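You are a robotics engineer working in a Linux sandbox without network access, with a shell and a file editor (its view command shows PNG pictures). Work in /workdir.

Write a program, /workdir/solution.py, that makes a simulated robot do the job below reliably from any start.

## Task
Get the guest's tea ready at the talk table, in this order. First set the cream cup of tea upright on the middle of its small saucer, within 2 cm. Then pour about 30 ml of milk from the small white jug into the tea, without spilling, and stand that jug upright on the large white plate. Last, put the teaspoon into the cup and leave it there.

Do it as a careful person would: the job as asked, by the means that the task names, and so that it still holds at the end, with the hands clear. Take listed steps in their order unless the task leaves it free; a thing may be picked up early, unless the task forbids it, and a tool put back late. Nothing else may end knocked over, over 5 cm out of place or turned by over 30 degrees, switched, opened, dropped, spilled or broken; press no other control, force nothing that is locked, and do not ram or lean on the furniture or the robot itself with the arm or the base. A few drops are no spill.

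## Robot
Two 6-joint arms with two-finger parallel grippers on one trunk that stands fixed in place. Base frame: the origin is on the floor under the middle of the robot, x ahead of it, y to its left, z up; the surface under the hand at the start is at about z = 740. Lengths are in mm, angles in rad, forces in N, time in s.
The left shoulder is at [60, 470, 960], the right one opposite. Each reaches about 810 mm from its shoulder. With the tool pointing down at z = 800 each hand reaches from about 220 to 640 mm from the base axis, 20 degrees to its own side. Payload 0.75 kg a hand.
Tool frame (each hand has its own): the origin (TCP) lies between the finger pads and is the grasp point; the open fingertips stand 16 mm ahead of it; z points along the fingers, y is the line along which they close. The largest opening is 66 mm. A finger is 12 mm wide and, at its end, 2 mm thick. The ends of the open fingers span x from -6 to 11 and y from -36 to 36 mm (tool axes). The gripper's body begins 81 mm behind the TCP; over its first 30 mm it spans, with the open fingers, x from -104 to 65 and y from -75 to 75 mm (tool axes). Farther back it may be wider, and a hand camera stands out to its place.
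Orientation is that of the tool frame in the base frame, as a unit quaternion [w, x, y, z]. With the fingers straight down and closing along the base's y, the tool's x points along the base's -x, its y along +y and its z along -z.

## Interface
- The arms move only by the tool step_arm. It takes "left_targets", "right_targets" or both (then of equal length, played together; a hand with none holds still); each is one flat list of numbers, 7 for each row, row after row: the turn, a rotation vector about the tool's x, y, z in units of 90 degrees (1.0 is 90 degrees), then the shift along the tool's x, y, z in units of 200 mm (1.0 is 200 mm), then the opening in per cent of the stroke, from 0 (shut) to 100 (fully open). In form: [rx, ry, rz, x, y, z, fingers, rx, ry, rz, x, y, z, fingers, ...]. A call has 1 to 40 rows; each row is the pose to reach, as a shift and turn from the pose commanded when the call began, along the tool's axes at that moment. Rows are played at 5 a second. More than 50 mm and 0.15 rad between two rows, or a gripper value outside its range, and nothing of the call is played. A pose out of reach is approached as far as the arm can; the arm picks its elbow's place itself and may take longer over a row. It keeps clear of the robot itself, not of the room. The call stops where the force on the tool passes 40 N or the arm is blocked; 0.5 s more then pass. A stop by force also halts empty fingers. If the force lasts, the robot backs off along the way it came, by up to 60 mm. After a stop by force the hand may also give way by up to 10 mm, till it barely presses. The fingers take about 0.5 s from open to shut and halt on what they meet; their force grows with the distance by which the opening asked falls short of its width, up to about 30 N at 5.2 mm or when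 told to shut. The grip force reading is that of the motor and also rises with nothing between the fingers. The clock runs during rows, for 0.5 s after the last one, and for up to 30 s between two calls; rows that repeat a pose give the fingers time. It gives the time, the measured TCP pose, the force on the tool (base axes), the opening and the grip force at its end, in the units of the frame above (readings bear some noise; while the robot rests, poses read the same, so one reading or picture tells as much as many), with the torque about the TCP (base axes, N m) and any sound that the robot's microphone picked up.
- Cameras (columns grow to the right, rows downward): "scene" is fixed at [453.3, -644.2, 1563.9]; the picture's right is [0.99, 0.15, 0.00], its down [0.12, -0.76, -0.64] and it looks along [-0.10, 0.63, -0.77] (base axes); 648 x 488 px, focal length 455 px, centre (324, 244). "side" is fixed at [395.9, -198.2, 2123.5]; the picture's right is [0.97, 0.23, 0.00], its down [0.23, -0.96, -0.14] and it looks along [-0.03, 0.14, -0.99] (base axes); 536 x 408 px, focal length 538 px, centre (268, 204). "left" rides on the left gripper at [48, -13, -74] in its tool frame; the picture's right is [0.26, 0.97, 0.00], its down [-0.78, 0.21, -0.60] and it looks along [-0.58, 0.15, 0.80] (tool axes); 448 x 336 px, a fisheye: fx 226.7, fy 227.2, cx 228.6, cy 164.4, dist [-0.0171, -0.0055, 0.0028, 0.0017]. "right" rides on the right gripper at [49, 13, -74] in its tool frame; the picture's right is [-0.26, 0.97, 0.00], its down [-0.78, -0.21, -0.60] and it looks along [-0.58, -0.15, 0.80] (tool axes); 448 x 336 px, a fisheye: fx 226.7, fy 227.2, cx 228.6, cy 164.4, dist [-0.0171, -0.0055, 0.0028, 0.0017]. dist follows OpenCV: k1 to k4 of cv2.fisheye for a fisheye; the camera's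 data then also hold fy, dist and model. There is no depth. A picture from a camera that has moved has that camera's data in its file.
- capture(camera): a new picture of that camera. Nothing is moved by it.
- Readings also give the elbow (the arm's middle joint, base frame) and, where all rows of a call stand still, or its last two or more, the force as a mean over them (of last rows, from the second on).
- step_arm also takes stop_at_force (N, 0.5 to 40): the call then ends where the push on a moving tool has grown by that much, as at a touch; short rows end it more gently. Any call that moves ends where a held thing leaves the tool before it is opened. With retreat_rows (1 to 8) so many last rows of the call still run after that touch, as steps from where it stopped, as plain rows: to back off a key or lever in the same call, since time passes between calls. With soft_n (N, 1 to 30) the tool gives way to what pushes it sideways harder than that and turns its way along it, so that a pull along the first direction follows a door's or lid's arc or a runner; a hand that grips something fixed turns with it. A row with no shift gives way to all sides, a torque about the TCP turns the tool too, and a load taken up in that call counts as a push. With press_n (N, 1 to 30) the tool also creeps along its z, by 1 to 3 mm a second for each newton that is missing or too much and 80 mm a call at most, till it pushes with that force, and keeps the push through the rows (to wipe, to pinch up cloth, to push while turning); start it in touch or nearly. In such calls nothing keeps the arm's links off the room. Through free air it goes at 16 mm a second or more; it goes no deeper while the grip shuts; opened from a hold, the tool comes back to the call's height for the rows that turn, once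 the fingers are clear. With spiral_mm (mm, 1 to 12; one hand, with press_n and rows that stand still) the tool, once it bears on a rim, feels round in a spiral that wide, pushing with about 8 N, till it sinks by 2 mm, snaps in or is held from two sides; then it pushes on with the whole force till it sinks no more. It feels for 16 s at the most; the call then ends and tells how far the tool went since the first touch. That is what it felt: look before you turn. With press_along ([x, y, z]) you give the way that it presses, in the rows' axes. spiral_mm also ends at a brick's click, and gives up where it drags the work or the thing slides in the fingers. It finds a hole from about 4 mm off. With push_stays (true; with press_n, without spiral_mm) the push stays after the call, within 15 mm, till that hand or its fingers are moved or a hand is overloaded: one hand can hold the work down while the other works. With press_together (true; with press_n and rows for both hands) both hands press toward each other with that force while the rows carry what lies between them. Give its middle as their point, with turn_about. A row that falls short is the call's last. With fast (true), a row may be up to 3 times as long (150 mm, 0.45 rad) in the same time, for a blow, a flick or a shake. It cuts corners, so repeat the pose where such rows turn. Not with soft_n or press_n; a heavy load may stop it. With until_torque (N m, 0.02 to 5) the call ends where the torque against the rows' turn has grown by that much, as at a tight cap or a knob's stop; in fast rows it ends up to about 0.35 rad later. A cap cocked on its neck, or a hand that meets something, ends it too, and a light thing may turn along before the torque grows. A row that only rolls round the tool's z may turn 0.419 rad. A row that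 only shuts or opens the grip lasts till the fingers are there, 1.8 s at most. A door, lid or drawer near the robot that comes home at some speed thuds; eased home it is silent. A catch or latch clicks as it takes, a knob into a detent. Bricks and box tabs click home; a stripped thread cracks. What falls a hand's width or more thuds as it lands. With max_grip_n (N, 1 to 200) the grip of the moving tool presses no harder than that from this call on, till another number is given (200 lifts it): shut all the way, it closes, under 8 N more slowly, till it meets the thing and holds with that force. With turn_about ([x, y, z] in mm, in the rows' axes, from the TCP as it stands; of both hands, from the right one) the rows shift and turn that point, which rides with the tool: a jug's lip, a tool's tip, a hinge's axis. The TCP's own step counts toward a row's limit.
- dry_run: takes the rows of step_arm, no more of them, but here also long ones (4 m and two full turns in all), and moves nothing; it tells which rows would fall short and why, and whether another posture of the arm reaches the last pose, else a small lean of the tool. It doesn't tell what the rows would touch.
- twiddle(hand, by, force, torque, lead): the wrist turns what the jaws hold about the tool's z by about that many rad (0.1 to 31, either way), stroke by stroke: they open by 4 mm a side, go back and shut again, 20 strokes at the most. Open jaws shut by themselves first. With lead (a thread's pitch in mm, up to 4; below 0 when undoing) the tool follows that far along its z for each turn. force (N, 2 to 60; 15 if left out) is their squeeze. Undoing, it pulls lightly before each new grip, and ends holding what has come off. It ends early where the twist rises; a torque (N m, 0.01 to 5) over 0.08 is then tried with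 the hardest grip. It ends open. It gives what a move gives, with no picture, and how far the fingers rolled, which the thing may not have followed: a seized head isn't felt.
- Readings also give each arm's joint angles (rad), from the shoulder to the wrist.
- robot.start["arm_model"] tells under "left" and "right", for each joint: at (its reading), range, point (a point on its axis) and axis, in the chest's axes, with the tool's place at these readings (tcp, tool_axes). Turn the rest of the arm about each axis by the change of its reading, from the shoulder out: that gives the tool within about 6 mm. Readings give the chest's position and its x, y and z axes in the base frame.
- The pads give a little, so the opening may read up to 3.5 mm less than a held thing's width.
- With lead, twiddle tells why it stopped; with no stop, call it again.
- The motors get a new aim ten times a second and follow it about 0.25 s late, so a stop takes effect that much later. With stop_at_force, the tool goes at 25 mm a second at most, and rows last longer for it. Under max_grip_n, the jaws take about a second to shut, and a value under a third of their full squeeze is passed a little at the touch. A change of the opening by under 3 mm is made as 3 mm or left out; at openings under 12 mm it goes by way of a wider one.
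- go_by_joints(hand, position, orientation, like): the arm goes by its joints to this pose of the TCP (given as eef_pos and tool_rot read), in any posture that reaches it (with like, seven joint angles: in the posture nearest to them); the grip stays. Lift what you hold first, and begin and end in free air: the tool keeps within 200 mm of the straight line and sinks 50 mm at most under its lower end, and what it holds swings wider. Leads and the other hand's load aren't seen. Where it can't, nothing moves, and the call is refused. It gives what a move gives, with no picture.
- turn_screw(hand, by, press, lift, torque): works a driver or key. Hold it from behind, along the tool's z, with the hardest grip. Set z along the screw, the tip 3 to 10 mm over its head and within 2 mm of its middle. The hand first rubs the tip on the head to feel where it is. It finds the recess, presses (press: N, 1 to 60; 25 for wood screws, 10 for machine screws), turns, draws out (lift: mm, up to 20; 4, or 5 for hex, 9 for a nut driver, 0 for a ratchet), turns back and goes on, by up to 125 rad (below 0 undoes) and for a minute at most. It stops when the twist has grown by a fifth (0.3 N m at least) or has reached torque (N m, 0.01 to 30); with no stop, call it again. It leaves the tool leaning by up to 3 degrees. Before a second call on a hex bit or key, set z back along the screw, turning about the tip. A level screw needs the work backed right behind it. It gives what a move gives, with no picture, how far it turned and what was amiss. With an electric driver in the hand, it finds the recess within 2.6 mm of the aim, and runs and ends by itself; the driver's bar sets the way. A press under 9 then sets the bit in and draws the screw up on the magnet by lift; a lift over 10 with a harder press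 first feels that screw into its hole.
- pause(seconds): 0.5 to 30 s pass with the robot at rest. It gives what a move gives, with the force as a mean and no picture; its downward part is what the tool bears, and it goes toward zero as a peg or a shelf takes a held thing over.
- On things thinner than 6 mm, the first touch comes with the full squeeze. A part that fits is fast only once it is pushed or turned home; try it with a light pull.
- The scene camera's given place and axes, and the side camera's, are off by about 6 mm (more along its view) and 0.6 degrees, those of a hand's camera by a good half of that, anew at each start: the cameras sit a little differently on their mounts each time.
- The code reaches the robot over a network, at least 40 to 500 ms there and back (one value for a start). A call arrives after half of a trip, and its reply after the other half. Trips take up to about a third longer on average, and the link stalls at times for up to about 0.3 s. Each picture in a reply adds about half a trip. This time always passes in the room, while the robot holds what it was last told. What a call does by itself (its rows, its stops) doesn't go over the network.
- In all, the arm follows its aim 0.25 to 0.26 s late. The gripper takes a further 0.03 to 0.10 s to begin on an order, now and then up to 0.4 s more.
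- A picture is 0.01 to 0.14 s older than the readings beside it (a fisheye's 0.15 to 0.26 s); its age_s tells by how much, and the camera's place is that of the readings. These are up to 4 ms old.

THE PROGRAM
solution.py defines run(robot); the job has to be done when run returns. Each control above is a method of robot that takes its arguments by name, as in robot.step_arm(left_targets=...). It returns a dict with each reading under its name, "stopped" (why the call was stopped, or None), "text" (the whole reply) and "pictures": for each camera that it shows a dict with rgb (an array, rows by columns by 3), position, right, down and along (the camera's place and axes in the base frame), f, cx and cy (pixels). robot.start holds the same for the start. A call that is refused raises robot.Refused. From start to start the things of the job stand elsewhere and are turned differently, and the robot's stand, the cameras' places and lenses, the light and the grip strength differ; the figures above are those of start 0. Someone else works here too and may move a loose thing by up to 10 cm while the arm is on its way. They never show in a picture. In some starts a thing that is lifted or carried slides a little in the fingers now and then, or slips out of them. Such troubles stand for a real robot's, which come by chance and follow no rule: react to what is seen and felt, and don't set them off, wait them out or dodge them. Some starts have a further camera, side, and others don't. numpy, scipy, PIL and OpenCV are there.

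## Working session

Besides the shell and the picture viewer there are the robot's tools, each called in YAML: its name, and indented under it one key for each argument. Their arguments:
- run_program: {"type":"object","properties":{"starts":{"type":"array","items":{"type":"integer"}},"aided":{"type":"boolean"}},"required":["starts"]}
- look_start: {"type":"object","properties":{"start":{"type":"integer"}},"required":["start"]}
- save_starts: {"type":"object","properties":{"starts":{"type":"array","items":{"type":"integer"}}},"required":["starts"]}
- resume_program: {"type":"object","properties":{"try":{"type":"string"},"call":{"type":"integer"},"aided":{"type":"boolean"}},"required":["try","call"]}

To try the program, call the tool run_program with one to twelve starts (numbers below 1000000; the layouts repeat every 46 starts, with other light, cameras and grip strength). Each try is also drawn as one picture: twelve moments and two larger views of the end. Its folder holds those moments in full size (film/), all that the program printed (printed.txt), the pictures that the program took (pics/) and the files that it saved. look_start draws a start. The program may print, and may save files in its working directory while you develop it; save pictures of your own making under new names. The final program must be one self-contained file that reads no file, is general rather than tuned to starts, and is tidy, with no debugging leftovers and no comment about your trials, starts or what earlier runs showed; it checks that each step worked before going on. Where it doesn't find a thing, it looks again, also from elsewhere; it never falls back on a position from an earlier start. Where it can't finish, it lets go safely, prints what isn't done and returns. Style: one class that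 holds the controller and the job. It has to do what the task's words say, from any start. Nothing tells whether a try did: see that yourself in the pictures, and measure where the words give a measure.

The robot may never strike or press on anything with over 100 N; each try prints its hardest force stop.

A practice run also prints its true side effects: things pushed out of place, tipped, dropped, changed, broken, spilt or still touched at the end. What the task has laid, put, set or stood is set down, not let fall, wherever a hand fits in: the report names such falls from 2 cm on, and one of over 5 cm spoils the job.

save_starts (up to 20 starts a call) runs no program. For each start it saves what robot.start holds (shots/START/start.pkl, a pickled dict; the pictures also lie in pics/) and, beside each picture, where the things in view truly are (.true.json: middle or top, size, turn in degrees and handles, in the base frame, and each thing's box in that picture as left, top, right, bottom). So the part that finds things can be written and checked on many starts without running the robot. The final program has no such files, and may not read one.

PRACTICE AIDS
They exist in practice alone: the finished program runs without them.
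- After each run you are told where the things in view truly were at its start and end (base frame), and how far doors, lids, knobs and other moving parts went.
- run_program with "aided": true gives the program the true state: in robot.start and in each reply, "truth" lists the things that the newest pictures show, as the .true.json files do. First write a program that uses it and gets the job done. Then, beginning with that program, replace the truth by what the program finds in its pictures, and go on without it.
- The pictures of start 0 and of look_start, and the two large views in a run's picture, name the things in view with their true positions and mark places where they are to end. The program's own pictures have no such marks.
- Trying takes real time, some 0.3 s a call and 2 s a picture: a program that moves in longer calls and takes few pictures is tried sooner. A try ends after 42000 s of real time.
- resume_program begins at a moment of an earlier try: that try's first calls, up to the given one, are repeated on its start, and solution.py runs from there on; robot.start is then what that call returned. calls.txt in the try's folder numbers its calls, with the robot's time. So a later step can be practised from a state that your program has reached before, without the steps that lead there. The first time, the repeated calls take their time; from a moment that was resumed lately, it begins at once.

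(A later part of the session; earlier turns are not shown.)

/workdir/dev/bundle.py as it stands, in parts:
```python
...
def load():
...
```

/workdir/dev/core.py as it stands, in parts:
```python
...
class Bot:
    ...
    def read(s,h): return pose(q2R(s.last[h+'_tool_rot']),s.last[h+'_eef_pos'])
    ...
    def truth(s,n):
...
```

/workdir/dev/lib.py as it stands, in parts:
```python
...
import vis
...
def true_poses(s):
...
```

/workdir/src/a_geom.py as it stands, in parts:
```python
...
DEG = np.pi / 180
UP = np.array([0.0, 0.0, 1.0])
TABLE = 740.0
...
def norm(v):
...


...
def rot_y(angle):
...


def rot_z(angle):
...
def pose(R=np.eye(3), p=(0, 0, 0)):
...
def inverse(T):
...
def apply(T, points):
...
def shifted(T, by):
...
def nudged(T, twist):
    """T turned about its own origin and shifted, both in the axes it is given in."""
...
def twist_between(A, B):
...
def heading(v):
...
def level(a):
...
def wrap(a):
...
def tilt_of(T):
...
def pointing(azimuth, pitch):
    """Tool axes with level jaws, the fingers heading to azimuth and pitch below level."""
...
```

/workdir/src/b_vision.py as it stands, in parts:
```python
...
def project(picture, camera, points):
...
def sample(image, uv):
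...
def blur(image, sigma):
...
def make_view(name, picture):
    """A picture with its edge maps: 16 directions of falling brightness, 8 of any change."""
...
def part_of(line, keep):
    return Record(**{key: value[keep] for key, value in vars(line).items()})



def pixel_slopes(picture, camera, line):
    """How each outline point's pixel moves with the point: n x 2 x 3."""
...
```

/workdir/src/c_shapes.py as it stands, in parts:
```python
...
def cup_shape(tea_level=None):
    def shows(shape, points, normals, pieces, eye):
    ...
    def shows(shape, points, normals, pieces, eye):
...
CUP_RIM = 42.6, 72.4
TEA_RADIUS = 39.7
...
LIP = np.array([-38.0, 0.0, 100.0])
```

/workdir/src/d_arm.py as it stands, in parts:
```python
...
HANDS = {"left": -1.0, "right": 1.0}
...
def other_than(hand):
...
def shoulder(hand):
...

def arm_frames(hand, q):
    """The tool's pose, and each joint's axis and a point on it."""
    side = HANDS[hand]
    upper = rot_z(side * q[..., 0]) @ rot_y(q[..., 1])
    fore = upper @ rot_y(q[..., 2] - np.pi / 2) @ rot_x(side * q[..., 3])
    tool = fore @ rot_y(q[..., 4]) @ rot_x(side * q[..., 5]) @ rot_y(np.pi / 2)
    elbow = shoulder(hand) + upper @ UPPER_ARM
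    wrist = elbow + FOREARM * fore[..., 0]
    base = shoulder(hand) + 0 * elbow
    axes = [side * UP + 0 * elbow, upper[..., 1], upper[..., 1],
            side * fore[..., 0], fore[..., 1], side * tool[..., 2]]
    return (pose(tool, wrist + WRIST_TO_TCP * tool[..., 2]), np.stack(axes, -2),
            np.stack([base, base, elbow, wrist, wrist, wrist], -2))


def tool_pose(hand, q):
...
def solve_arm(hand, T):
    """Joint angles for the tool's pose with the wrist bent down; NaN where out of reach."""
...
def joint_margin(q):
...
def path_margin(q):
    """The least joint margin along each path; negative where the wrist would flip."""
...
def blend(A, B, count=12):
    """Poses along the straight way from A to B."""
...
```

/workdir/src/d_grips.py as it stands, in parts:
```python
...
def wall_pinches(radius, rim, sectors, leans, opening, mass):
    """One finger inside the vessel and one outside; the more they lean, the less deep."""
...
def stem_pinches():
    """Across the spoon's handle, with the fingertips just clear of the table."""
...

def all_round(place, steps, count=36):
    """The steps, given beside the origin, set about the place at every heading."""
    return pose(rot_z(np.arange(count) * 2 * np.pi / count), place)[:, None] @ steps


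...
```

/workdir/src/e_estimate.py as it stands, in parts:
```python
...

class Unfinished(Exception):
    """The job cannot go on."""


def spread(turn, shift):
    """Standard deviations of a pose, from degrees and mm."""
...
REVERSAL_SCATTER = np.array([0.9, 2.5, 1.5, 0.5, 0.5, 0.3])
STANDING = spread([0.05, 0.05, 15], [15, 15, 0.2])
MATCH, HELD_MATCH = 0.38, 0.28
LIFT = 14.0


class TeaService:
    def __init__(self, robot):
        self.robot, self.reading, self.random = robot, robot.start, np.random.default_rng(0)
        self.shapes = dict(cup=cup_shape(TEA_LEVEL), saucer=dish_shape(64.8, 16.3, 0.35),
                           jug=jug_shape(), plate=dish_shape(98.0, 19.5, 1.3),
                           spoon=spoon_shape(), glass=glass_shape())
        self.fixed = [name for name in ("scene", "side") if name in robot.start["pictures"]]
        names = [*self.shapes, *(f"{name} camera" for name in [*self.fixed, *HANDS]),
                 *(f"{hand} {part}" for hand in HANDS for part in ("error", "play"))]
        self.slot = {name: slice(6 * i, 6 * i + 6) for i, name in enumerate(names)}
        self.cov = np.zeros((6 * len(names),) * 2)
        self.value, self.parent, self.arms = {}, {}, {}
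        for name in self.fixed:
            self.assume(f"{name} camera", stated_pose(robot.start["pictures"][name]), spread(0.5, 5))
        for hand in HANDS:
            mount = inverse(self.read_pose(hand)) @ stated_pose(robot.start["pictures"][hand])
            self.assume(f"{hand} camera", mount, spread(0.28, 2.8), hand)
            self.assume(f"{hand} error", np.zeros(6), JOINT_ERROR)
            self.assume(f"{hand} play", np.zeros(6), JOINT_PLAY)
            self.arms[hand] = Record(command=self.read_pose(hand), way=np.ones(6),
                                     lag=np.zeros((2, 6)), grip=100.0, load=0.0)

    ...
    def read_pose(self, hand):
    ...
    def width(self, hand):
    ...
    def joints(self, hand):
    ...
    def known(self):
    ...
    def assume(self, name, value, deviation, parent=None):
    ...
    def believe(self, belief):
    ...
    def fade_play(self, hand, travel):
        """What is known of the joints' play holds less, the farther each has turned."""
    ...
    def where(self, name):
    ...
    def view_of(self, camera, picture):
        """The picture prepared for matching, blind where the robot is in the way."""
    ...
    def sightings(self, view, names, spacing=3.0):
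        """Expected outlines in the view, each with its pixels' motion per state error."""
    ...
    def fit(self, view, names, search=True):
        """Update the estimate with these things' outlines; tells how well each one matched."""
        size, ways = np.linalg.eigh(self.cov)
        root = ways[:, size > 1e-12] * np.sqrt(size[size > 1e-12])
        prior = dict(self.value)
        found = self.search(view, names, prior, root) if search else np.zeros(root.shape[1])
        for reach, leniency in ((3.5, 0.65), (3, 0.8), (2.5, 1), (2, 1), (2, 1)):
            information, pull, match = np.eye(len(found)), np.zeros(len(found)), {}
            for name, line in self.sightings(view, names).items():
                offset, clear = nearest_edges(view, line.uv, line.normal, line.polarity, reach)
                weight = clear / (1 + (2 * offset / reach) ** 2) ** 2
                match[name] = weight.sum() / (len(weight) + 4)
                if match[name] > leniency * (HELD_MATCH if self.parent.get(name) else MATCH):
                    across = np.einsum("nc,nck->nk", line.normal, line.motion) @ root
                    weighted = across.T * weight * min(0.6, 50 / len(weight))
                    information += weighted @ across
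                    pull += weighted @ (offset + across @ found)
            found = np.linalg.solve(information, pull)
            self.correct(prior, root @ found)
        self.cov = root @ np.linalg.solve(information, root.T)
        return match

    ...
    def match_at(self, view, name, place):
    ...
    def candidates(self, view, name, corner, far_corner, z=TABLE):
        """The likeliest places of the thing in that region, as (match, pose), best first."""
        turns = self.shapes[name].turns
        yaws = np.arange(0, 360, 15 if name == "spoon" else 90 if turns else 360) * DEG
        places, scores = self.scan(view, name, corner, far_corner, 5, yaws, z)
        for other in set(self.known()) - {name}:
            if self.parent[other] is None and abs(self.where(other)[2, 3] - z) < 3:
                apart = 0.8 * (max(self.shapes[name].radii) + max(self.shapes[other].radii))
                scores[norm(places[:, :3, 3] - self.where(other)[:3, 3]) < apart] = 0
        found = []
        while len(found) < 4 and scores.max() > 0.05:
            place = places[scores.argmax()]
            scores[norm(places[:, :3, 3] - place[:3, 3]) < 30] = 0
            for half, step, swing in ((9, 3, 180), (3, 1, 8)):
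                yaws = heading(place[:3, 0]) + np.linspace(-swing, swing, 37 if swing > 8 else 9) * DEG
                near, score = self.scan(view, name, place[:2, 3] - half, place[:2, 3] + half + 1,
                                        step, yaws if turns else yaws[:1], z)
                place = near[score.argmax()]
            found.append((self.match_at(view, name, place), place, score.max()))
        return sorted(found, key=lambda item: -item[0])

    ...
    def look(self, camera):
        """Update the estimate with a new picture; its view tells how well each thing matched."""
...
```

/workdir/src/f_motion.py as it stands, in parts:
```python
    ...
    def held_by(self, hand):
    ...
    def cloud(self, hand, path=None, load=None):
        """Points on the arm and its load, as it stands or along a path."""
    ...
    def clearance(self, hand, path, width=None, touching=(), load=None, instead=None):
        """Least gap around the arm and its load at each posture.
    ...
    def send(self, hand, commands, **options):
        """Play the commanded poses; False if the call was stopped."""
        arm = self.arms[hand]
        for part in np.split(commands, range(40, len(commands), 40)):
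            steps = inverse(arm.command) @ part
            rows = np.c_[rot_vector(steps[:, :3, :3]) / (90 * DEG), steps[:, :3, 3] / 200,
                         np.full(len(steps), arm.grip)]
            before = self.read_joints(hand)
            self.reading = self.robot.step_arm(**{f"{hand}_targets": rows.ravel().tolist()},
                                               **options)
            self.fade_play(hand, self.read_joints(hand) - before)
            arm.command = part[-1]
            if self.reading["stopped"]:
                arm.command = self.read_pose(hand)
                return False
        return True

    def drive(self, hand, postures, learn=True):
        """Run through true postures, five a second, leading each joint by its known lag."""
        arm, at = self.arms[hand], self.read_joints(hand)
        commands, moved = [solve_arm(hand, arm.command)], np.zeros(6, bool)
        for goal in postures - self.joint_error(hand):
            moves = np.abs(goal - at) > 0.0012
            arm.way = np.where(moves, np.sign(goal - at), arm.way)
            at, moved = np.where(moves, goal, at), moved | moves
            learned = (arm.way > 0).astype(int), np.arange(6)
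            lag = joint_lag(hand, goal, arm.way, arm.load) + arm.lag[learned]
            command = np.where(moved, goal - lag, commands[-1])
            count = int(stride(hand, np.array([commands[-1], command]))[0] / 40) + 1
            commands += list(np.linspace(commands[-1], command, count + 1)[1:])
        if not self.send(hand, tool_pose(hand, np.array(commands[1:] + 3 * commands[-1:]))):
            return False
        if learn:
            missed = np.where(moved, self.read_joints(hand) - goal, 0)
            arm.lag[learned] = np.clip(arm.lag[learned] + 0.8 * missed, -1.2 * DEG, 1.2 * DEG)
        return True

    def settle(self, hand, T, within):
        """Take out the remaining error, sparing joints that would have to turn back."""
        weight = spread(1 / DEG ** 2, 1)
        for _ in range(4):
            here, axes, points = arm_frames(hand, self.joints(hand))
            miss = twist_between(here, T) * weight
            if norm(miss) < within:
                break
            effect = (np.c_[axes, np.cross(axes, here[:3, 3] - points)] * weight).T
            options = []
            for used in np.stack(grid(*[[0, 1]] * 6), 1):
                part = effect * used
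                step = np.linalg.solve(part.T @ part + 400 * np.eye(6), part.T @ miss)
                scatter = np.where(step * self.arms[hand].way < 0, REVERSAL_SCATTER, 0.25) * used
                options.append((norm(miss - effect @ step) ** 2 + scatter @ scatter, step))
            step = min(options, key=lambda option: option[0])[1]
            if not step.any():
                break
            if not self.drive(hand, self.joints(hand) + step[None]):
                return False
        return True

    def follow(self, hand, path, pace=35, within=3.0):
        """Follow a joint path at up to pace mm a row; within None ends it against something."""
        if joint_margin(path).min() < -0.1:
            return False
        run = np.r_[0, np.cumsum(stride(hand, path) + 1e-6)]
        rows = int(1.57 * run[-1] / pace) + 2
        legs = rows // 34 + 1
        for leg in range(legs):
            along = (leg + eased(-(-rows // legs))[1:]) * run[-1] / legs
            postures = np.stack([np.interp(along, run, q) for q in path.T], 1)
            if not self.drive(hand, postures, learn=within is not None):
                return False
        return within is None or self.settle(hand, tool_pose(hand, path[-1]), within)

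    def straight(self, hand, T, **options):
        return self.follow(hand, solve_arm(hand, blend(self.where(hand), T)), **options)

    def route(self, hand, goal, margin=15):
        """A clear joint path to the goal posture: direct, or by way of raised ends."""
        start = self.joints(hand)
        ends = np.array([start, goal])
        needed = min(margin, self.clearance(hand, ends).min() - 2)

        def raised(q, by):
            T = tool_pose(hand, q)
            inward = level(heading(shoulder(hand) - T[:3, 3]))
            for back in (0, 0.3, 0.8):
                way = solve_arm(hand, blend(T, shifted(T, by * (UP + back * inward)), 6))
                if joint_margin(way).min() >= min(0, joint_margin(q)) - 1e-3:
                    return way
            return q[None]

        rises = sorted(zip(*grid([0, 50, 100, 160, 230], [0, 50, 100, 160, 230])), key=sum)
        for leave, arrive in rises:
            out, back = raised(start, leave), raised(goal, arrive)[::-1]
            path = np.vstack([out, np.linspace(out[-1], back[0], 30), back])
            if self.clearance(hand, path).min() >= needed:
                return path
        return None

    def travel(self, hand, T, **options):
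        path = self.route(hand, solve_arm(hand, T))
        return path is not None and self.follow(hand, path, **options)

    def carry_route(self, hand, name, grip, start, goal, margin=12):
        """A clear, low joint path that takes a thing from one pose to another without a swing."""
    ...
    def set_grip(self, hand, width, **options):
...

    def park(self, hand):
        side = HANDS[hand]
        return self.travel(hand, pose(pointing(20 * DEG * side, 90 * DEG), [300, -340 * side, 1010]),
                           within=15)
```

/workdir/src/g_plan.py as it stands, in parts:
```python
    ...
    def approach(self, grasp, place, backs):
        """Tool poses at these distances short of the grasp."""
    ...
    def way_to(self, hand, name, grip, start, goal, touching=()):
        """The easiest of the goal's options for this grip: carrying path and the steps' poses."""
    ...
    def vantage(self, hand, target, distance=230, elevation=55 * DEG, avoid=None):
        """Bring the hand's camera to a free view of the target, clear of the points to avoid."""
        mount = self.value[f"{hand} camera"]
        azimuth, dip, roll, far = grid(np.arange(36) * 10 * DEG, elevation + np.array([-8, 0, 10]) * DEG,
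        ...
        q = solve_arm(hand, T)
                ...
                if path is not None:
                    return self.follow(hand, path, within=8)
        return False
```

View /workdir/dev/v.png

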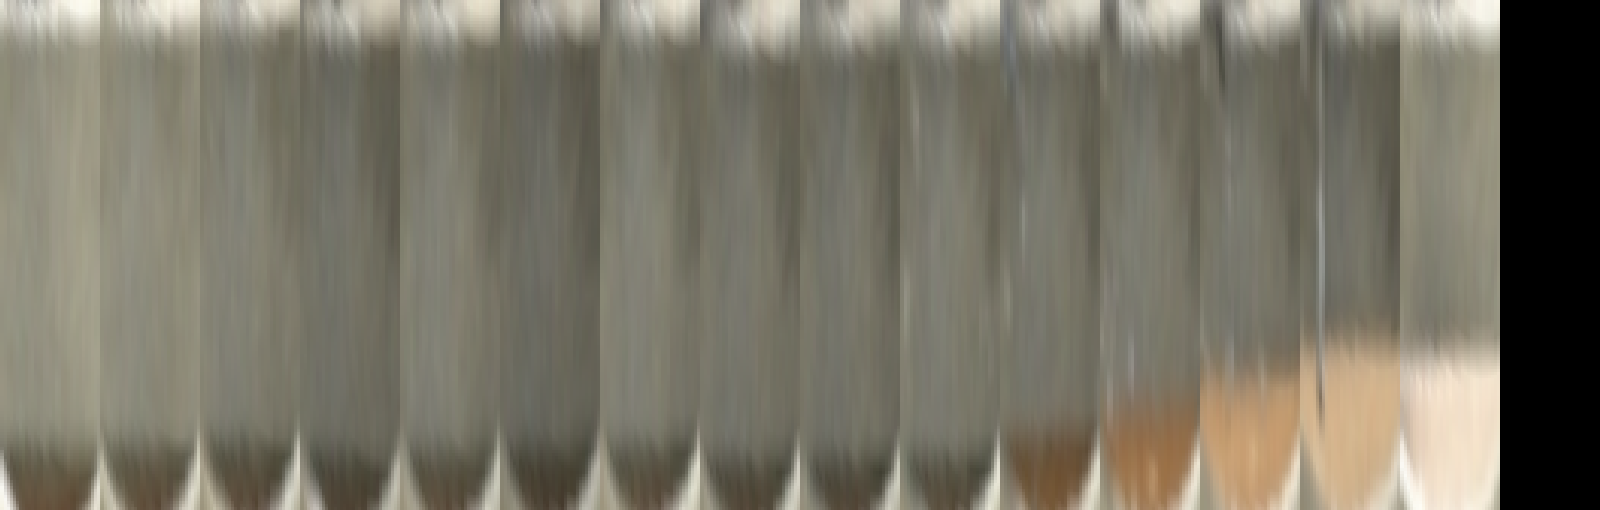

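```bash
cd /workdir
python3 - <<'EOF'
p='/workdir/src/d_grips.py'; s=open(p).read()
a=s.index("def all_round(")
s=s[:a]+'''def all_round(place, steps):
    """The steps, given beside the origin, set about the place at every heading."""
    return pose(rot_z(np.arange(24) * 15 * DEG), place)[:, None] @ steps


def standing(place):
    return all_round(place, pose(p=[[0, 0, TABLE + LIFT - place[2]], [0, 0, 0]]))


def pouring(cup):
    """The jug from upright beside the cup through POUR_TILTS, its lip coming in over the rim."""
    tilts, out, up = np.array([[0, 12, 24, 36, 48, 60, 72], [86, 62, 38, 20, 13, 12, 12],
                               [50, 52, 52, 46, 36, 24, 15]])
    lip = PchipInterpolator(tilts * DEG, np.c_[out, 0 * out, CUP_RIM[1] + up])(POUR_TILTS)
    steps = pose(rot_y(-POUR_TILTS), lip - rot_y(-POUR_TILTS) @ LIP)
    belly, share = apply(steps, [0, 0, 32]), np.clip(2 - POUR_TILTS / DRY_TILT * 2, 0, 1)
    swung = [shifted(steps, apply(pose(rot_z(swing * share)), belly[:, None])[:, 0] - belly)
             for swing in np.array([0, -45, 45, -90, 90]) * DEG]
    return np.concatenate([all_round(cup, steps) for steps in swung])


def dipping(cup):
    """The spoon above the cup, and with its tip just off the bottom."""
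    turns = rot_y(np.array([58, 66, 74]) * DEG)
    tips = np.array([[16, 0, CUP_RIM[1] + 18], [16, 0, 10]])
    return np.concatenate([all_round(cup, pose(R, tips - R @ SPOON_TIP)) for R in turns])


LIFT = 28.0
DRY_TILT = 36 * DEG
POUR_TILTS = np.arange(0, 73, 6) * DEG
SEATS = dict(cup=("saucer", 5.0), jug=("plate", 5.5))
GRASPS = dict(cup=wall_pinches(41.5, CUP_RIM[1], np.arange(40, 180, 10), np.r_[10:41:10, 45], 30, 0.35),
              jug=wall_pinches(28.5, LIP[2], np.arange(40, 111, 10), np.arange(0, 41, 10), 22, 0.37),
              spoon=stem_pinches())
'''
open(p,'w').write(s)
p='/workdir/src/c_shapes.py'; s=open(p).read()
s+="SPOON_TIP = np.array([68.4, 0.0, 8.0])\n"; open(p,'w').write(s)
p='/workdir/src/e_estimate.py'; s=open(p).read()
s=s.replace("LIFT = 14.0\n","")
s=s.replace('''class Unfinished(Exception):
    """The job cannot go on."""
''','''class Hitch(Exception):
    """A step went wrong and may be tried again."""


class Unfinished(Exception):
    """The job cannot go on."""
''')
s=s.replace("match[name] = weight.sum() / (len(weight) + 4)","match[name] = weight.sum() / (len(weight) + 6)")
s=s.replace("found.append((self.match_at(view, name, place), place, score.max()))","found.append((self.match_at(view, name, place), place))")
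open(p,'w').write(s)
EOF
cat > src/f_motion.py.new <<'EOF'
EOF
rm src/f_motion.py.new
python3 - <<'EOF'
p='/workdir/src/f_motion.py'; s=open(p).read()
s=s.replace('''"""Play the commanded poses; False if the call was stopped."""''','''"""Play the commanded poses."""''')
s=s.replace('''                arm.command = self.read_pose(hand)
                return False
        return True
''','''                arm.command = self.read_pose(hand)
                raise Hitch(f"the {hand} arm stopped: {self.reading['stopped']}")
''')
s=s.replace('''        if not self.send(hand, tool_pose(hand, np.array(commands[1:] + 3 * commands[-1:]))):
            return False
''','''        self.send(hand, tool_pose(hand, np.array(commands[1:] + 3 * commands[-1:])))
''')
s=s.replace('''-1.2 * DEG, 1.2 * DEG)
        return True
''','''-1.2 * DEG, 1.2 * DEG)
''')
s=s.replace('''            if not self.drive(hand, self.joints(hand) + step[None]):
                return False
        return True
''','''            self.drive(hand, self.joints(hand) + step[None])
''')
s=s.replace('''        if joint_margin(path).min() < -0.1:
            return False
''','''        if path_margin(path) < min(-0.1, joint_margin(self.joints(hand)) - 0.02):
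            raise Hitch(f"the way is out of the {hand} arm's reach")
''')
s=s.replace('''            if not self.drive(hand, postures, learn=within is not None):
                return False
        return within is None or self.settle(hand, tool_pose(hand, path[-1]), within)
''','''            self.drive(hand, postures, learn=within is not None)
        if within is not None:
            self.settle(hand, tool_pose(hand, path[-1]), within)
''')
s=s.replace("        return self.follow(hand, solve_arm(hand, blend(self.where(hand), T)), **options)","        self.follow(hand, solve_arm(hand, blend(self.where(hand), T)), **options)")
s=s.replace("def route(self, hand, goal, margin=15):","def route(self, hand, goal):")
s=s.replace('''        needed = min(margin, self.clearance(hand, ends).min() - 2)

        def raised''','''        at_ends = self.clearance(hand, ends).min() - 2

        def raised''')
s=s.replace('''        for leave, arrive in rises:
            out, back = raised(start, leave), raised(goal, arrive)[::-1]
            path = np.vstack([out, np.linspace(out[-1], back[0], 30), back])
            if self.clearance(hand, path).min() >= needed:
                return path
        return None
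''','''        for margin in (40, 15):
            for leave, arrive in rises:
                out, back = raised(start, leave), raised(goal, arrive)[::-1]
                path = np.vstack([out, np.linspace(out[-1], back[0], 30), back])
                if self.clearance(hand, path).min() >= min(margin, at_ends):
                    return path
        return None
''')
s=s.replace('''        return path is not None and self.follow(hand, path, **options)
''','''        if path is None:
            raise Hitch(f"the {hand} arm has no free way")
        self.follow(hand, path, **options)
''')
a=s.index("    def park(")
s=s[:a]+'''    def park(self, hand):
        if norm(twist_between(self.where(hand), parked(hand))) > 60:
            self.travel(hand, parked(hand), within=15)
'''
open(p,'w').write(s)
p='/workdir/src/d_arm.py'; s=open(p).read()
s=s.replace('''def arm_frames(''','''def parked(hand):
    return pose(pointing(20 * DEG * HANDS[hand], 90 * DEG), [300, -340 * HANDS[hand], 1010])


def arm_frames(''')
open(p,'w').write(s)
p='/workdir/src/g_plan.py'; s=open(p).read()
s=s.replace('''                    return self.follow(hand, path, within=8)
''','''                    self.follow(hand, path, within=8)
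                    return True
''')
open(p,'w').write(s)
EOF
cat > src/e_find.py <<'EOF'

    # ------------------------------------------------------------ finding

    def find_in(self, views, name, region):
        """Search the region, and take a place that fits clearly better than the estimate."""
        def score(place, deviation):
            belief = self.belief()
            if place is not None:
                self.assume(name, place, deviation)
            matches = [self.fit(view, [name]).get(name, 0.0) for view in views]
            result = 0.7 * max(matches) + 0.3 * sum(matches), max(matches), self.belief()
            self.believe(belief)
            return result

        stayed = score(None, None)[0] if name in self.value else 0.0
        places = [place for view in views for match, place in self.candidates(view, name, *region)
                  if match > 0.25 and all(norm(place[:3, 3] - spot) > 25 for spot in self.empty[name])]
        results = [score(place, STANDING) for place in places]
        total, best, belief = max(results, key=lambda result: result[0], default=(0, 0, None))
        if best < FOUND or total < stayed + 0.08:
            return False
        self.believe(belief)
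        return True

    def confirm(self, name, *cameras):
        """Whether one of the cameras shows the thing, which may have been moved a little."""
        for camera in cameras:
            view, spot = self.look(camera), self.where(name)[:2, 3]
            if self.find_in([view], name, (spot - 125, spot + 125)) or view.match.get(name, 0) > MATCH:
                return True
        return False

    def seek(self, name):
        """Make sure of where a thing stands, if need be with a free hand's camera."""
        if name in self.value and self.confirm(name, *self.fixed):
            return
        free = [hand for hand in HANDS if not self.held_by(hand)]
        spots = [self.where(name)[:3, 3]] * 2 if name in self.value else []
        for i, spot in enumerate(spots + list(LOOKOUTS)):
            hand = min(free, key=lambda hand: norm(spot - shoulder(hand)))
            if self.vantage(hand, spot, 300, (65, 45)[i % 2] * DEG):
                view = self.look(hand)
                found = view.match.get(name, 0) > MATCH or self.find_in([view], name, WORK_AREA)
                self.park(hand)
                if found:
                    return
        if not self.find_in([self.look(camera) for camera in self.fixed], name, WORK_AREA):
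            raise Unfinished(f"the {name} was not found")

    def survey(self):
        pictures = self.robot.start["pictures"]
        for hand in HANDS:
            self.fit(make_view(hand, pictures[hand]), ["fingers"])
        views = [self.view_of(camera, pictures[camera]) for camera in [*self.fixed, *HANDS]]
        for name in ("plate", "cup", "saucer", "jug"):
            self.find_in(views[:1], name, WORK_AREA)
        for view in views:
            self.fit(view, self.known())
        for name in ("glass", "spoon", "plate", "cup", "saucer", "jug"):
            self.find_in(views, name, WORK_AREA)
EOF
python3 - <<'EOF'
p='/workdir/src/e_estimate.py'; s=open(p).read()
s=s.replace("MATCH, HELD_MATCH = 0.38, 0.28\n","""HELD_MATCH, MATCH, FOUND = 0.28, 0.38, 0.44
WORK_AREA = (200, -440), (800, 330)
LOOKOUTS = np.array([[370, 60, TABLE], [400, -220, TABLE], [540, 120, TABLE], [580, -200, TABLE]])
""")
s=s.replace("STANDING = spread([0.05, 0.05, 15], [15, 15, 0.2])","STANDING = spread([0.05, 0.05, 8], [8, 8, 0.2])")
s=s.replace("        self.value, self.parent, self.arms = {}, {}, {}\n","        self.value, self.parent, self.arms = {}, {}, {}\n        self.empty = {name: [] for name in self.shapes}\n")
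open(p,'w').write(s)
EOF
cat > dev/u11.py <<'EOF'
from lib import *
for s in eval(sys.argv[1]):
    r=pickle.load(open(f'/workdir/shots/{s}/start.pkl','rb')); j=TeaService(Record(start=r)); t=time.time(); j.survey(); TP=true_poses(s); o=f'{s:3d} {time.time()-t:3.0f}s'
    for k in j.shapes:
        if k not in j.value: o+=f' {k[:3]} MISSING'; continue
        T=j.where(k)
        if k not in TP: o+=f' {k[:3]} {T[:2,3].round()}'; continue
        d=norm(T[:2,3]-TP[k][:2,3]); a=wrap(heading(T[:3,0])-heading(TP[k][:3,0]))/DEG if j.shapes[k].turns else 0
        o+=f' {k[:3]} {d:3.0f}'+(f'/{a:3.0f}' if j.shapes[k].turns else '')+('!!' if d>8 or abs(a)>10 else '  ')
    print(o,flush=True)
EOF
cd dev; export OMP_NUM_THREADS=1; timeout 560 python3 u11.py "range(0,18)" > /tmp/a 2>&1 & timeout 560 python3 u11.py "range(18,36)" > /tmp/b 2>&1; wait; cat /tmp/a /tmp/b
```

```text
  0  19s cup   6/ -0   sau   6   jug   5/  1   pla   5   spo  17/  1!! gla   5  
  1  18s cup   5/ -0   sau   5   jug   5/ -0   pla   4   spo   4/  0   gla [694. -82.]
  2  19s cup   3/ -0   sau   3   jug   4/  0   pla   4   spo   4/  0   gla [ 693. -136.]
  3  20s cup   5/  0   sau   6   jug   7/ -2   pla   6   spo   6/  1   gla   6  
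  4  18s cup  10/-146!! sau  10!! jug  11/ -1!! pla  11!! spo  10/ -1!! gla [ 736. -134.]
  5  18s cup   6/  1   sau   5   jug   4/  0   pla   6   spo   7/  1   gla [ 746. -139.]
  6  16s cup  10/ -0!! sau  10!! jug  11/ -0!! pla  11!! spo  11/ -0!! gla [ 685. -188.]
  7  25s cup   1/ -1   sau   0   jug   2/ -0   pla   3   spo   1/  0   gla [ 745. -137.]
  8  18s cup   4/  0   sau   4   jug   4/  0   pla   4   spo   4/ -1   gla [ 744. -183.]
  9  24s cup   6/  0   sau   6   jug   5/ -0   pla   5   spo   6/ -0   gla   5  
 10  23s cup   1/  0   sau   1   jug   2/  1   pla   1   spo   1/ -0   gla [ 697. -136.]
 11  22s cup   6/ -0   sau   6   jug   7/ -0   pla   6   spo   7/  0   gla   5  
 12  22s cup   4/ -0   sau   5   jug   5/ -0   pla   5   spo   5/  1   gla   6  
 13  22s cup   8/ -1   sau   7   jug   6/ -1   pla   7   spo   9/  0!! gla [745. -82.]
 14  21s cup   3/ -0   sau   4   jug   5/ -0   pla   5   spo   4/ -0   gla [ 692. -187.]
 15  20s cup   6/ -1   sau   7   jug   9/ -0!! pla   8   spo   6/ -0   gla [744. -94.]
 16  21s cup   4/  0   sau   3   jug   4/  1   pla   3   spo   3/  0   gla [ 696. -182.]
 17  20s cup   3/  0   sau   3   jug   4/ -0   pla   3   spo   4/ -0   gla   3  
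 18  18s cup   4/  0   sau   5   jug   4/ -0   pla   5   spo   5/  1   gla [ 699. -139.]
 19  18s cup   6/  1   sau   6   jug   7/ -0   pla   7   spo   7/  0   gla   6  
 20  19s cup   5/ -1   sau   4   jug   4/ -1   pla   6   spo   6/ -0   gla   4  
 21  19s cup   9/ -0!! sau   8!! jug   8/  0   pla   8!! spo   8/  0!! gla [ 742. -181.]
 22  17s cup   5/  0   sau   6   jug   6/ -0   pla   6   spo   6/  0   gla [701. -90.]
 23  19s cup  14/ -0!! sau  13!! jug  13/ -0!! pla  14!! spo  14/  0!! gla  12!!
 24  17s cup   1/ -0   sau   2   jug   2/  0   pla   2   spo   1/  0   gla [748. -85.]
 25  24s cup   5/  1   sau   4   jug   3/  1   pla   5   spo   5/  1   gla   2  
 26  25s cup   5/  0   sau   6   jug   6/ -1   pla   6   spo   5/ -0   gla [ 702. -135.]
 27  24s cup   3/  0   sau   4   jug   4/  0   pla   3   spo   3/  1   gla [648. -89.]
 28  25s cup   7/-136!! sau   6   jug   7/  1   pla   7   spo   8/ -0   gla [ 640. -188.]
 29  23s cup   2/  0   sau   3   jug   4/  1   pla   3   spo   2/ -0   gla [ 696. -192.]
 30  25s cup   2/ -0   sau   4   jug   4/  0   pla   3   spo   3/ -0   gla   4  
 31  22s cup   3/ -0   sau   4   jug   4/  1   pla   4   spo   3/  0   gla [748. -90.]
 32  23s cup   7/  0   sau   6   jug   6/  0   pla   6   spo   7/ -0   gla [ 650. -132.]
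 33  21s cup   4/ -0   sau   3   jug   2/ -1   pla   2   spo   3/  0   gla [ 694. -135.]
 34  20s cup   3/-77!! sau   2   jug   2/  1   pla   2   spo   3/  0   gla [ 693. -136.]
 35  21s cup  10/ -0!! sau  10!! jug  11/  0!! pla  11!! spo  10/  0!! gla  11!!
```

```bash
cd /workdir && python3 - <<'EOF'
p='/workdir/src/e_find.py'; s=open(p).read()
old=s[s.index("        stayed = score("):s.index("        self.believe(belief)\n        return True")]
new='''        places = [place for view in views for match, place in self.candidates(view, name, *region)
                  if match > 0.25 and all(norm(place[:3, 3] - spot) > 25 for spot in self.empty[name])]
        stayed = 0.0
        if name in self.value:
            stayed = score(None)[0]
            places = [place for place in places if self.moved(name, place) > 4]
        total, best, belief = max(map(score, places), key=lambda result: result[0], default=(0, 0, 0))
        if best < FOUND or total < stayed + 0.03:
            return False
'''
s=s.replace(old,new).replace("def score(place, deviation):","def score(place):").replace("self.assume(name, place, deviation)","self.assume(name, place, STANDING)")
s=s.replace('''    def find_in(''','''    def moved(self, name, place):
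        """How far the thing is from place, a rad of turn counting as 40 mm where it shows."""
        twist = twist_between(place, self.where(name))
        return norm(np.r_[twist[3:5], 40 * twist[2] * self.shapes[name].turns])

    def find_in(''')
s=s.replace('''            self.find_in(views, name, WORK_AREA)
''','''            self.find_in(views, name, WORK_AREA)
        for hand in HANDS:
            T = parked(hand)
            self.reading = self.robot.go_by_joints(
                hand=hand, position=T[:3, 3].tolist(),
                orientation=np.roll(Rotation.from_matrix(T[:3, :3]).as_quat(), 1).tolist())
            self.arms[hand].command = T
            self.fade_play(hand, np.full(6, 0.5))
        views = [self.look(camera) for camera in [self.fixed[0], *HANDS]]
        for name in self.shapes:
            if name not in self.value:
                self.find_in(views, name, WORK_AREA)
        for name in [name for name in self.shapes if name not in self.value and name != "glass"]:
            self.seek(name)
''')
open(p,'w').write(s)
p='/workdir/src/e_estimate.py'; s=open(p).read()
s=s.replace("lag=np.zeros((2, 6)), grip=100.0, load=0.0)","lag=np.zeros((2, 6)), grip=100.0, load=0.0, grasp=None)")
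s=s.replace("        self.empty = {","        self.tea_before, self.poured = None, 0.0\n        self.empty = {")
open(p,'w').write(s)
p='/workdir/src/b_vision.py'; s=open(p).read()
s=s.replace("vars(line).items()})\n\n\n\n","vars(line).items()})\n\n\n"); open(p,'w').write(s)
EOF
cat > src/h_job.py <<'EOF'

    # ------------------------------------------------------------ taking and setting down

    def holder(self, name):
        return self.parent[name]

    def gripping(self, hand):
        low, high = self.arms[hand].grasp.widths
        return low <= self.width(hand) <= high

    def check_hold(self, name):
        """Look at a held thing, so that its place in the fingers is known again."""
        hand = self.holder(name)
        seen = self.look(hand).match.get(name, 0) > HELD_MATCH
        if not self.gripping(hand):
            raise Hitch(f"the {name} left the fingers")
        return seen

    def pick(self, name, plan):
        hand, grasp = plan.hand, plan.grasp
        self.park(other_than(hand)) if self.arms[other_than(hand)].idle else None
        self.travel(hand, self.approach(grasp, plan.place, 65), within=4)
        if not self.confirm(name, hand, *self.fixed):
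            self.empty[name].append(self.value.pop(name)[:3, 3])
            self.park(hand)
            raise Hitch(f"the {name} is not where it was seen")
        self.arms[hand].grasp = grasp
        self.set_grip(hand, grasp.opening)
        for back, pace in ((30, 10), (0, 6)):
            if self.moved(name, plan.place) > 14:
                raise Hitch(f"the {name} has moved")
            self.straight(hand, self.approach(grasp, self.where(name), back), pace=pace, within=1.2)
            self.confirm(name, hand) if back else self.look(hand)
        self.settle(hand, self.approach(grasp, self.where(name), 0), 2.0)
        self.set_grip(hand, 0)
        self.assume(name, inverse(self.where(hand)) @ self.where(name), spread(1, 1), hand)
        if not self.gripping(hand):
            raise Hitch(f"the fingers missed the {name}")
        self.arms[hand].load = grasp.mass
        self.straight(hand, shifted(self.where(hand), LIFT * UP), pace=6, within=6)
        self.check_hold(name)

    def take(self, name, goals):
        """Pick the thing up so that it can be carried to the goals; tells the plan."""
        self.seek(name)
        plan = self.plan(name, self.where(name), GRASPS[name], goals())
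        if not plan:
            raise Unfinished(f"the {name} is out of reach")
        self.pick(name, plan)
        return plan

    def carry(self, name, goal, touching=()):
        """Carry a held thing to the first step of the goal; tells the way chosen."""
        hand = self.holder(name)
        way = self.way_to(hand, name, self.value[name], self.where(name), goal, touching)
        if way:
            self.follow(hand, way.path, pace=14)
            self.check_hold(name)
        return way

    def let_go(self, name, place, deviation):
        """Open the fingers and draw them back from a thing that now rests near place."""
        hand = self.holder(name)
        grasp = self.arms[hand].grasp
        self.assume(name, place, deviation)
        self.arms[hand].load = 0.0
        self.set_grip(hand, grasp.opening)
        back = self.where(hand)[:3, :3] @ grasp.pose[:3, :3].T @ grasp.way_out
        self.straight(hand, shifted(self.where(hand), 55 * back), pace=8, within=8)
        self.set_grip(hand, 66)

    def set_down(self, name, place):
        hand = self.holder(name)
        self.straight(hand, shifted(place, 8 * UP) @ inverse(self.value[name]), pace=6, within=2)
        self.check_hold(name)
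        self.straight(hand, shifted(place, -1.5 * UP) @ inverse(self.value[name]), pace=4, within=None)
        self.check_hold(name)
        T = self.where(name)
        self.let_go(name, pose(rot_z(heading(T[:3, 0])), [*T[:2, 3], place[2, 3]]),
                    spread([1, 1, 5], [4, 4, 1]))
        self.confirm(name, hand, *self.fixed)
        self.park(hand)

    # ------------------------------------------------------------ the job

    def seat_of(self, name):
        dish, height = SEATS[name]
        return self.where(dish)[:3, 3] + height * UP

    def seating(self, name):
        return standing(self.seat_of(name)), [SEATS[name][0]]

    def seat(self, name):
        """Stand the cup on the middle of the saucer, or the jug on the plate."""
        dish = SEATS[name][0]
        self.seek(dish)
        if not self.holder(name):
            self.take(name, lambda: [self.seating(name)])
        way = self.carry(name, *self.seating(name))
        if not way:
            raise Unfinished(f"the {dish} is out of reach")
        self.confirm(dish, self.holder(name), *self.fixed)
        if norm(way.steps[-1, :3, 3] - self.seat_of(name)) > 12:
            raise Hitch(f"the {dish} has moved")
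        self.set_down(name, pose(way.steps[-1, :3, :3], self.seat_of(name)))
        if norm(self.where(name)[:3, 3] - self.seat_of(name)) > 12:
            raise Hitch(f"the {name} is off its {dish}")

    def tea_level(self, view):
        """Height of the tea in the cup, read where it meets the far wall."""
        cup, eye = self.where("cup"), self.where(f"{view.name} camera")
        towards = apply(inverse(cup), eye[:3, 3])
        z, around = np.arange(36, 66, 0.1), heading(-towards) + np.linspace(-45, 45, 46) * DEG
        wall = apply(cup, TEA_RADIUS * level(around) + z[:, None, None] * UP)
        colours = sample(blur(view.rgb, 0.5), project(view.picture, eye, wall))
        change = norm(np.median(colours[16:] - colours[:-16], 1))
        peak = change.argmax()
        weight = np.maximum(change - 0.6 * change[peak], 0) * (np.abs(z[8:-8] - z[8 + peak]) < 2.5)
        return weight @ z[8:-8] / weight.sum(), change[peak]

    def tilt_jug(self, steps, start, end, pace):
        share = np.linspace(start, end, 12) / POUR_TILTS[1]
        index = np.minimum(share.astype(int), len(steps) - 2)
        poses = [nudged(steps[i], part * twist_between(steps[i], steps[i + 1]))
                 for i, part in zip(index, share - index)]
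        hand = self.holder("jug")
        self.follow(hand, solve_arm(hand, poses @ inverse(self.value["jug"])), pace=pace, within=9)

    def pour_milk(self):
        self.seek("jug")
        cup = lambda: self.where("cup")[:3, 3]
        plan = self.plan("jug", self.where("jug"), GRASPS["jug"], [(pouring(cup()), ()), self.seating("jug")])
        if not plan:
            raise Unfinished("the jug is out of reach")
        hand, watcher = plan.hand, other_than(plan.hand)
        self.pick("jug", plan)
        way = self.carry("jug", pouring(cup()))
        self.shapes["cup"] = cup_shape()
        self.vantage(watcher, cup() + 65 * UP, 180, 45 * DEG, self.cloud(hand, way.postures))
        self.tea_before = self.tea_level(self.look(watcher))[0]
        tilt = 0.0
        while self.poured < 27 and tilt < POUR_TILTS[-1]:
            step = DRY_TILT - tilt if tilt < DRY_TILT else np.clip((30 - self.poured) / 5, 0.7, 2.5) * DEG
            self.tilt_jug(way.steps, tilt, tilt + step, 12 if tilt < DRY_TILT else 6)
            if tilt < DRY_TILT:
                self.check_hold("jug")
            tilt += step
            self.poured = (self.tea_level(self.look(watcher))[0] - self.tea_before) * np.pi * TEA_RADIUS ** 2 / 1000
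        self.tilt_jug(way.steps, tilt, 0, 14)
        self.poured = (self.tea_level(self.look(watcher))[0] - self.tea_before) * np.pi * TEA_RADIUS ** 2 / 1000
        self.check_hold("jug")
        self.park(watcher)

    def add_spoon(self):
        goal = lambda: (dipping(self.where("cup")[:3, 3]), ["cup"])
        if not self.holder("spoon"):
            self.take("spoon", lambda: [goal()])
        hand, way = self.holder("spoon"), self.carry("spoon", *goal())
        if not way:
            raise Unfinished("the cup is out of the spoon's reach")
        self.straight(hand, way.steps[-1] @ inverse(self.value["spoon"]), pace=7, within=None)
        self.check_hold("spoon")
        self.let_go("spoon", self.where("spoon"), spread(10, 10))
        self.look(hand)
        self.park(hand)

    def recover(self):
        for hand in HANDS:
            for name in self.held_by(hand):
                if not self.gripping(hand):
                    T = self.where(name)
                    self.let_go(name, pose(rot_z(heading(T[:3, 0])), [*T[:2, 3], TABLE]),
                                spread([4, 4, 12], [15, 15, 3]))
            if not self.held_by(hand):
                self.park(hand)

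    def attempt(self, step):
        for _ in range(5):
            try:
                return step()
            except Hitch as hitch:
                reason = str(hitch)
                self.note(reason)
                self.recover()
        raise Unfinished(reason)

    def run(self):
        steps = {"set the cup on its saucer": lambda: self.seat("cup"),
                 "pour 30 ml of milk into the tea": self.pour_milk,
                 "stand the jug on the plate": lambda: self.seat("jug"),
                 "put the spoon into the cup": self.add_spoon}
        try:
            self.survey()
            for words, step in list(steps.items()):
                self.attempt(step)
                del steps[words]
        except Unfinished as reason:
            print(f"Not done, as {reason}: {'; '.join(steps)}.")
EOF
sed -i '/self.park(other_than(hand)) if/d' src/h_job.py
cat > dev/harness.py <<'EOF'


import pickle, time, traceback
np.set_printoptions(suppress=True,linewidth=200,precision=1)
NAMES={'cup':'tea cup','saucer':'saucer','jug':'milk jug','plate':'side plate','spoon':'teaspoon','glass':'tall glass'}
LOGF=open('trace.txt','w')
class Tap:
    def __init__(s,robot): s.robot=robot; s.start=robot.start; s.Refused=robot.Refused; s.log=[dict(call='start',args={},r=robot.start)]; s.truth={}; s.note(robot.start)
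    def note(s,r):
        for t in r.get('truth') or []: s.truth[t['name']]=t
    def say(s,*a): print(len(s.log)-1,*a,file=LOGF,flush=True)
    def __getattr__(s,n):
        def call(**kw):
            r=getattr(s.robot,n)(**kw); s.log.append(dict(call=n,args=kw,r=r)); s.note(r)
            if r.get('stopped'): s.say('STOP',r['stopped'])
            if 'out of reach' in r.get('text',''): s.say('REACH')
            for l in r.get('text','').split('\n'):
                if 'sound' in l or 'heard' in l: s.say('SOUND',l[:120])
            return r
        return call
    def save(s): pickle.dump(s.log,open('log.pkl','wb'))
def keep(job,view,tag=''):
    L=job.sightings(view,job.known()); job.robot.log[-1].update(tag=tag,lines={k:l.uv for k,l in L.items()},eye=job.where(view.name+' camera'),poses={k:job.where(k) for k in job.known()+list(HANDS)})
class Dev(TeaService):
    focus='cup'
    def note(s,t): s.robot.say('HITCH',t); print('HITCH',len(s.robot.log),t)
    def tr(s,k):
        t=s.robot.truth.get(NAMES[k])
        if k not in s.value: return ''
        T=s.where(k); c=apply(T,{'cup':[13.8,0,36.5],'jug':[18,0,50],'spoon':[0,0,7]}.get(k,[0,0,10]))
        return f"{k} {c} y{heading(T[:3,0])/DEG:.0f} t{tilt_of(T)/DEG:.1f}"+(f" | d{c-t['centre']} y{t['yaw']:.0f} t{t['tilt']}" if t else '')
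    def look(s,cam):
        b=s.belief(); tag=sys._getframe(1).f_code.co_name; v=super().look(cam); keep(s,v,tag); s.robot.log[-1].update(belief=b,match=v.match)
        s.robot.say(cam,tag,' '.join(f'{k[:3]}{x*100:.0f}' for k,x in v.match.items()),'|',s.tr(s.focus),f'w{s.width(cam)}' if cam in HANDS else ''); return v
    def find_in(s,views,k,region):
        r=super().find_in(views,k,region)
        if r: s.robot.say('FOUND',s.tr(k))
        return r
    def pick(s,k,p):
        s.focus=k; z=p.grasp.pose[:3,2]; s.robot.say('PICK',k,p.hand,f"sector{heading(p.grasp.pose[:3,3])/DEG:.0f} az{heading(z)/DEG:.0f} pitch{np.arcsin(-z[2])/DEG:.0f} xz{p.grasp.pose[2,0]:.1f}",[round(float(path_margin(w.postures)),2) for w in p.ways]); return super().pick(k,p)
    def tea_level(s,v):
        r=super().tea_level(v); s.robot.log[-1]['tea']=r; s.robot.say('TEA',np.array(r).round(2).tolist(),s.reading['time_s']); return r
import sys
def run(robot):
    tap=Tap(robot); j=Dev(tap); t=time.time()
    try: globals().get('experiment',Dev.run)(j); print(f'poured {j.poured:.1f} real {time.time()-t:.0f}s cpu {time.process_time():.0f}s')
    except Exception: print(traceback.format_exc()[-700:])
    finally: tap.save()
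EOF
cat > dev/u6.py <<'EOF'
from lib import *
def mk(s):
    TP=true_poses(s); r=pickle.load(open(f'/workdir/shots/{s}/start.pkl','rb')); j=TeaService(Record(start=r)); j.reading=dict(r)
    for h,sd in HANDS.items(): j.reading[h+'_joint angles']=np.insert(solve_arm(h,parked(h)),2,0)
    if 'glass' not in TP: TP['glass']=j.candidates(make_view('scene',r['pictures']['scene']),'glass',(600,-250),(800,-30))[0][1]
    for n,T in TP.items(): j.assume(n,T,STANDING)
    return j,TP
def desc(p):
    if not p: return 'NONE'.ljust(28)
    z=p.grasp.pose[:3,2]; return (f"{p.hand[0]} s{heading(p.grasp.pose[:3,3])/DEG:4.0f} p{np.arcsin(-z[2])/DEG:3.0f} m"+','.join(f'{joint_margin(w.postures).min():.2f}' for w in p.ways)).ljust(28)
if __name__=='__main__':
  for s in eval(sys.argv[1]):
    j,TP=mk(s); t=time.time(); seat=j.seat_of('cup')
    p=j.plan('cup',TP['cup'],GRASPS['cup'],[j.seating('cup')]); o=f'{s:2d} L{norm((seat-shoulder("left"))[:2]):.0f} R{norm((seat-shoulder("right"))[:2]):.0f} cup {desc(p)}'
    j.assume('cup',p.ways[0].steps[-1] if p else pose(rot_z(-1.57),seat),STANDING)
    p=j.plan('jug',TP['jug'],GRASPS['jug'],[(pouring(seat),()),j.seating('jug')]); o+=f' jug {desc(p)}'
    j.assume('jug',pose(p=j.seat_of('jug')),STANDING)
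    p=j.plan('spoon',TP['spoon'],GRASPS['spoon'],[(dipping(seat),['cup'])]); print(o,f'spoon {desc(p)} {time.time()-t:.1f}s',flush=True)
EOF
cd dev; export OMP_NUM_THREADS=1; python3 u6.py "range(18)" > /tmp/a 2>&1 & python3 u6.py "range(18,36)" > /tmp/b 2>&1; wait; cat /tmp/a /tmp/b
```

```text
 0 L638 R616 cup l s  88 p 60 m0.18           jug r s  48 p 80 m0.31,0.32      spoon NONE                         0.8s
 1 L630 R675 cup l s  98 p 60 m0.24           jug r s  50 p 70 m0.18,0.62      spoon NONE                         0.7s
 2 L593 R619 cup l s 127 p 70 m0.25           jug r s 111 p 70 m0.24,0.64      spoon NONE                         0.9s
 3 L653 R639 cup l s  58 p 60 m0.26           jug r s  58 p 80 m0.26,0.39      spoon NONE                         0.9s
 4 L700 R659 cup l s 129 p 50 m0.02           jug r s  50 p 70 m0.21,0.31      spoon NONE                         0.5s
 5 L697 R660 cup l s  69 p 50 m0.04           jug r s  50 p 70 m0.20,0.38      spoon NONE                         0.5s
 6 L741 R580 cup r s -82 p 60 m0.36           jug r s  64 p 80 m0.30,0.59      spoon NONE                         0.9s
 7 L765 R687 cup NONE                         jug NONE                         spoon NONE                         0.4s
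 8 L689 R623 cup l s 129 p 50 m0.10           jug r s -29 p 60 m0.23,0.74      spoon NONE                         1.0s
 9 L641 R670 cup l s -92 p 60 m0.29           jug r s  58 p 80 m0.02,0.32      spoon NONE                         0.3s
10 L679 R713 cup l s  49 p 50 m0.16           jug NONE                         spoon NONE                         0.6s
11 L598 R606 cup l s  47 p 70 m0.21           jug r s  61 p 60 m0.14,0.71      spoon NONE                         1.6s
12 L624 R746 cup l s  57 p 70 m0.27           jug NONE                         spoon NONE                         0.4s
13 L666 R695 cup l s 138 p 60 m0.02           jug r s -59 p 70 m0.08,0.36      spoon NONE                         0.5s
14 L713 R541 cup r s -82 p 60 m0.44           jug r s  41 p 70 m0.45,0.69      spoon NONE                         1.3s
15 L686 R721 cup l s-121 p 50 m0.19           jug r s  51 p 60 m0.01,0.50      spoon NONE                         0.3s
16 L669 R557 cup l s  78 p 60 m0.17           jug r s  51 p 60 m0.29,0.31      spoon NONE                         0.8s
17 L695 R614 cup l s  99 p 50 m0.08           jug r s-106 p 80 m0.29,0.41      spoon NONE                         0.8s
18 L645 R549 cup l s 108 p 60 m0.27           jug r s  44 p 80 m0.19,0.67      spoon NONE                         0.6s
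19 L529 R743 cup l s  47 p 70 m0.32           jug NONE                         spoon NONE                         0.4s
20 L633 R660 cup l s  48 p 60 m0.21           jug r s  98 p 80 m0.20,0.38      spoon NONE                         1.1s
21 L677 R585 cup l s  99 p 50 m0.18           jug r s -90 p 70 m0.04,0.60      spoon NONE                         0.9s
22 L674 R732 cup l s  99 p 50 m0.10           jug NONE                         spoon NONE                         0.4s
23 L622 R587 cup l s  57 p 70 m0.27           jug r s  41 p 70 m0.24,0.42      spoon NONE                         1.3s
24 L570 R784 cup l s  47 p 70 m0.30           jug NONE                         spoon NONE                         0.8s
25 L607 R560 cup l s  47 p 70 m0.19           jug r s  44 p 80 m0.11,0.49      spoon NONE                         0.6s
26 L668 R694 cup l s  78 p 60 m0.20           jug r s  60 p 70 m0.08,0.60      spoon NONE                         0.9s
27 L610 R691 cup l s  47 p 70 m0.19           jug r s  60 p 70 m0.11,0.69      spoon NONE                         0.6s
28 L666 R619 cup l s  58 p 60 m0.21           jug r s  48 p 80 m0.32,0.34      spoon NONE                         0.4s
29 L666 R534 cup l s  48 p 60 m0.21           jug r s  44 p 80 m0.32,0.49      spoon NONE                         1.3s
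30 L658 R568 cup r s -92 p 60 m0.30           jug r s  48 p 80 m0.33,0.51      spoon NONE                         0.6s
31 L630 R658 cup l s  39 p 60 m0.31           jug r s  36 p 50 m0.06,0.64      spoon NONE                         0.9s
32 L646 R602 cup l s  68 p 60 m0.27           jug r s  48 p 80 m0.30,0.34      spoon NONE                         1.2s
33 L631 R573 cup l s  39 p 60 m0.28           jug r s -39 p 70 m0.31,0.36      spoon NONE                         1.1s
34 L654 R687 cup l s  48 p 60 m0.10           jug r s  50 p 70 m0.12,0.36      spoon NONE                         0.8s
35 L644 R659 cup l s  58 p 60 m0.27           jug r s  88 p 80 m0.21,0.42      spoon NONE                         0.8s
```

```bash
cd /workdir/dev; export OMP_NUM_THREADS=1; cat > u12.py <<'EOF'
from u6 import *
j,TP=mk(0); seat=j.seat_of('cup'); j.assume('cup',pose(rot_z(-1.57),seat),STANDING); j.assume('jug',pose(p=j.seat_of('jug')),STANDING); goal=dipping(seat)
for h in HANDS:
  for g in GRASPS['spoon']:
    q=solve_arm(h,j.approach(g,TP['spoon'],np.array([65,30,0]))); m=path_margin(q)
    if m<0: continue
    Q=solve_arm(h,goal@g.pose); M=path_margin(Q); i=np.argsort(-M)[:4]
    print(h,g.pose[:3,2],round(m,2),j.clearance(h,q,26,['spoon']),M[i],[j.clearance(h,Q[k],12,['cup'],('spoon',inverse(g.pose))).min().round() for k in i if M[k]>0],[j.carry_route(h,'spoon',inverse(g.pose),shifted(TP['spoon'],LIFT*UP),goal[k,0]) is not None for k in i if M[k]>0])
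EOF
python3 u12.py
```

```text
Traceback (most recent call last):
  File "/workdir/dev/u12.py", line 8, in <module>
    print(h,g.pose[:3,2],round(m,2),j.clearance(h,q,26,['spoon']),M[i],[j.clearance(h,Q[k],12,['cup'],('spoon',inverse(g.pose))).min().round() for k in i if M[k]>0],[j.carry_route(h,'spoon',inverse(g.pose),shifted(TP['spoon'],LIFT*UP),goal[k,0]) is not None for k in i if M[k]>0])
                         ~~~~~^^^^^
TypeError: type numpy.ndarray doesn't define __round__ method
```

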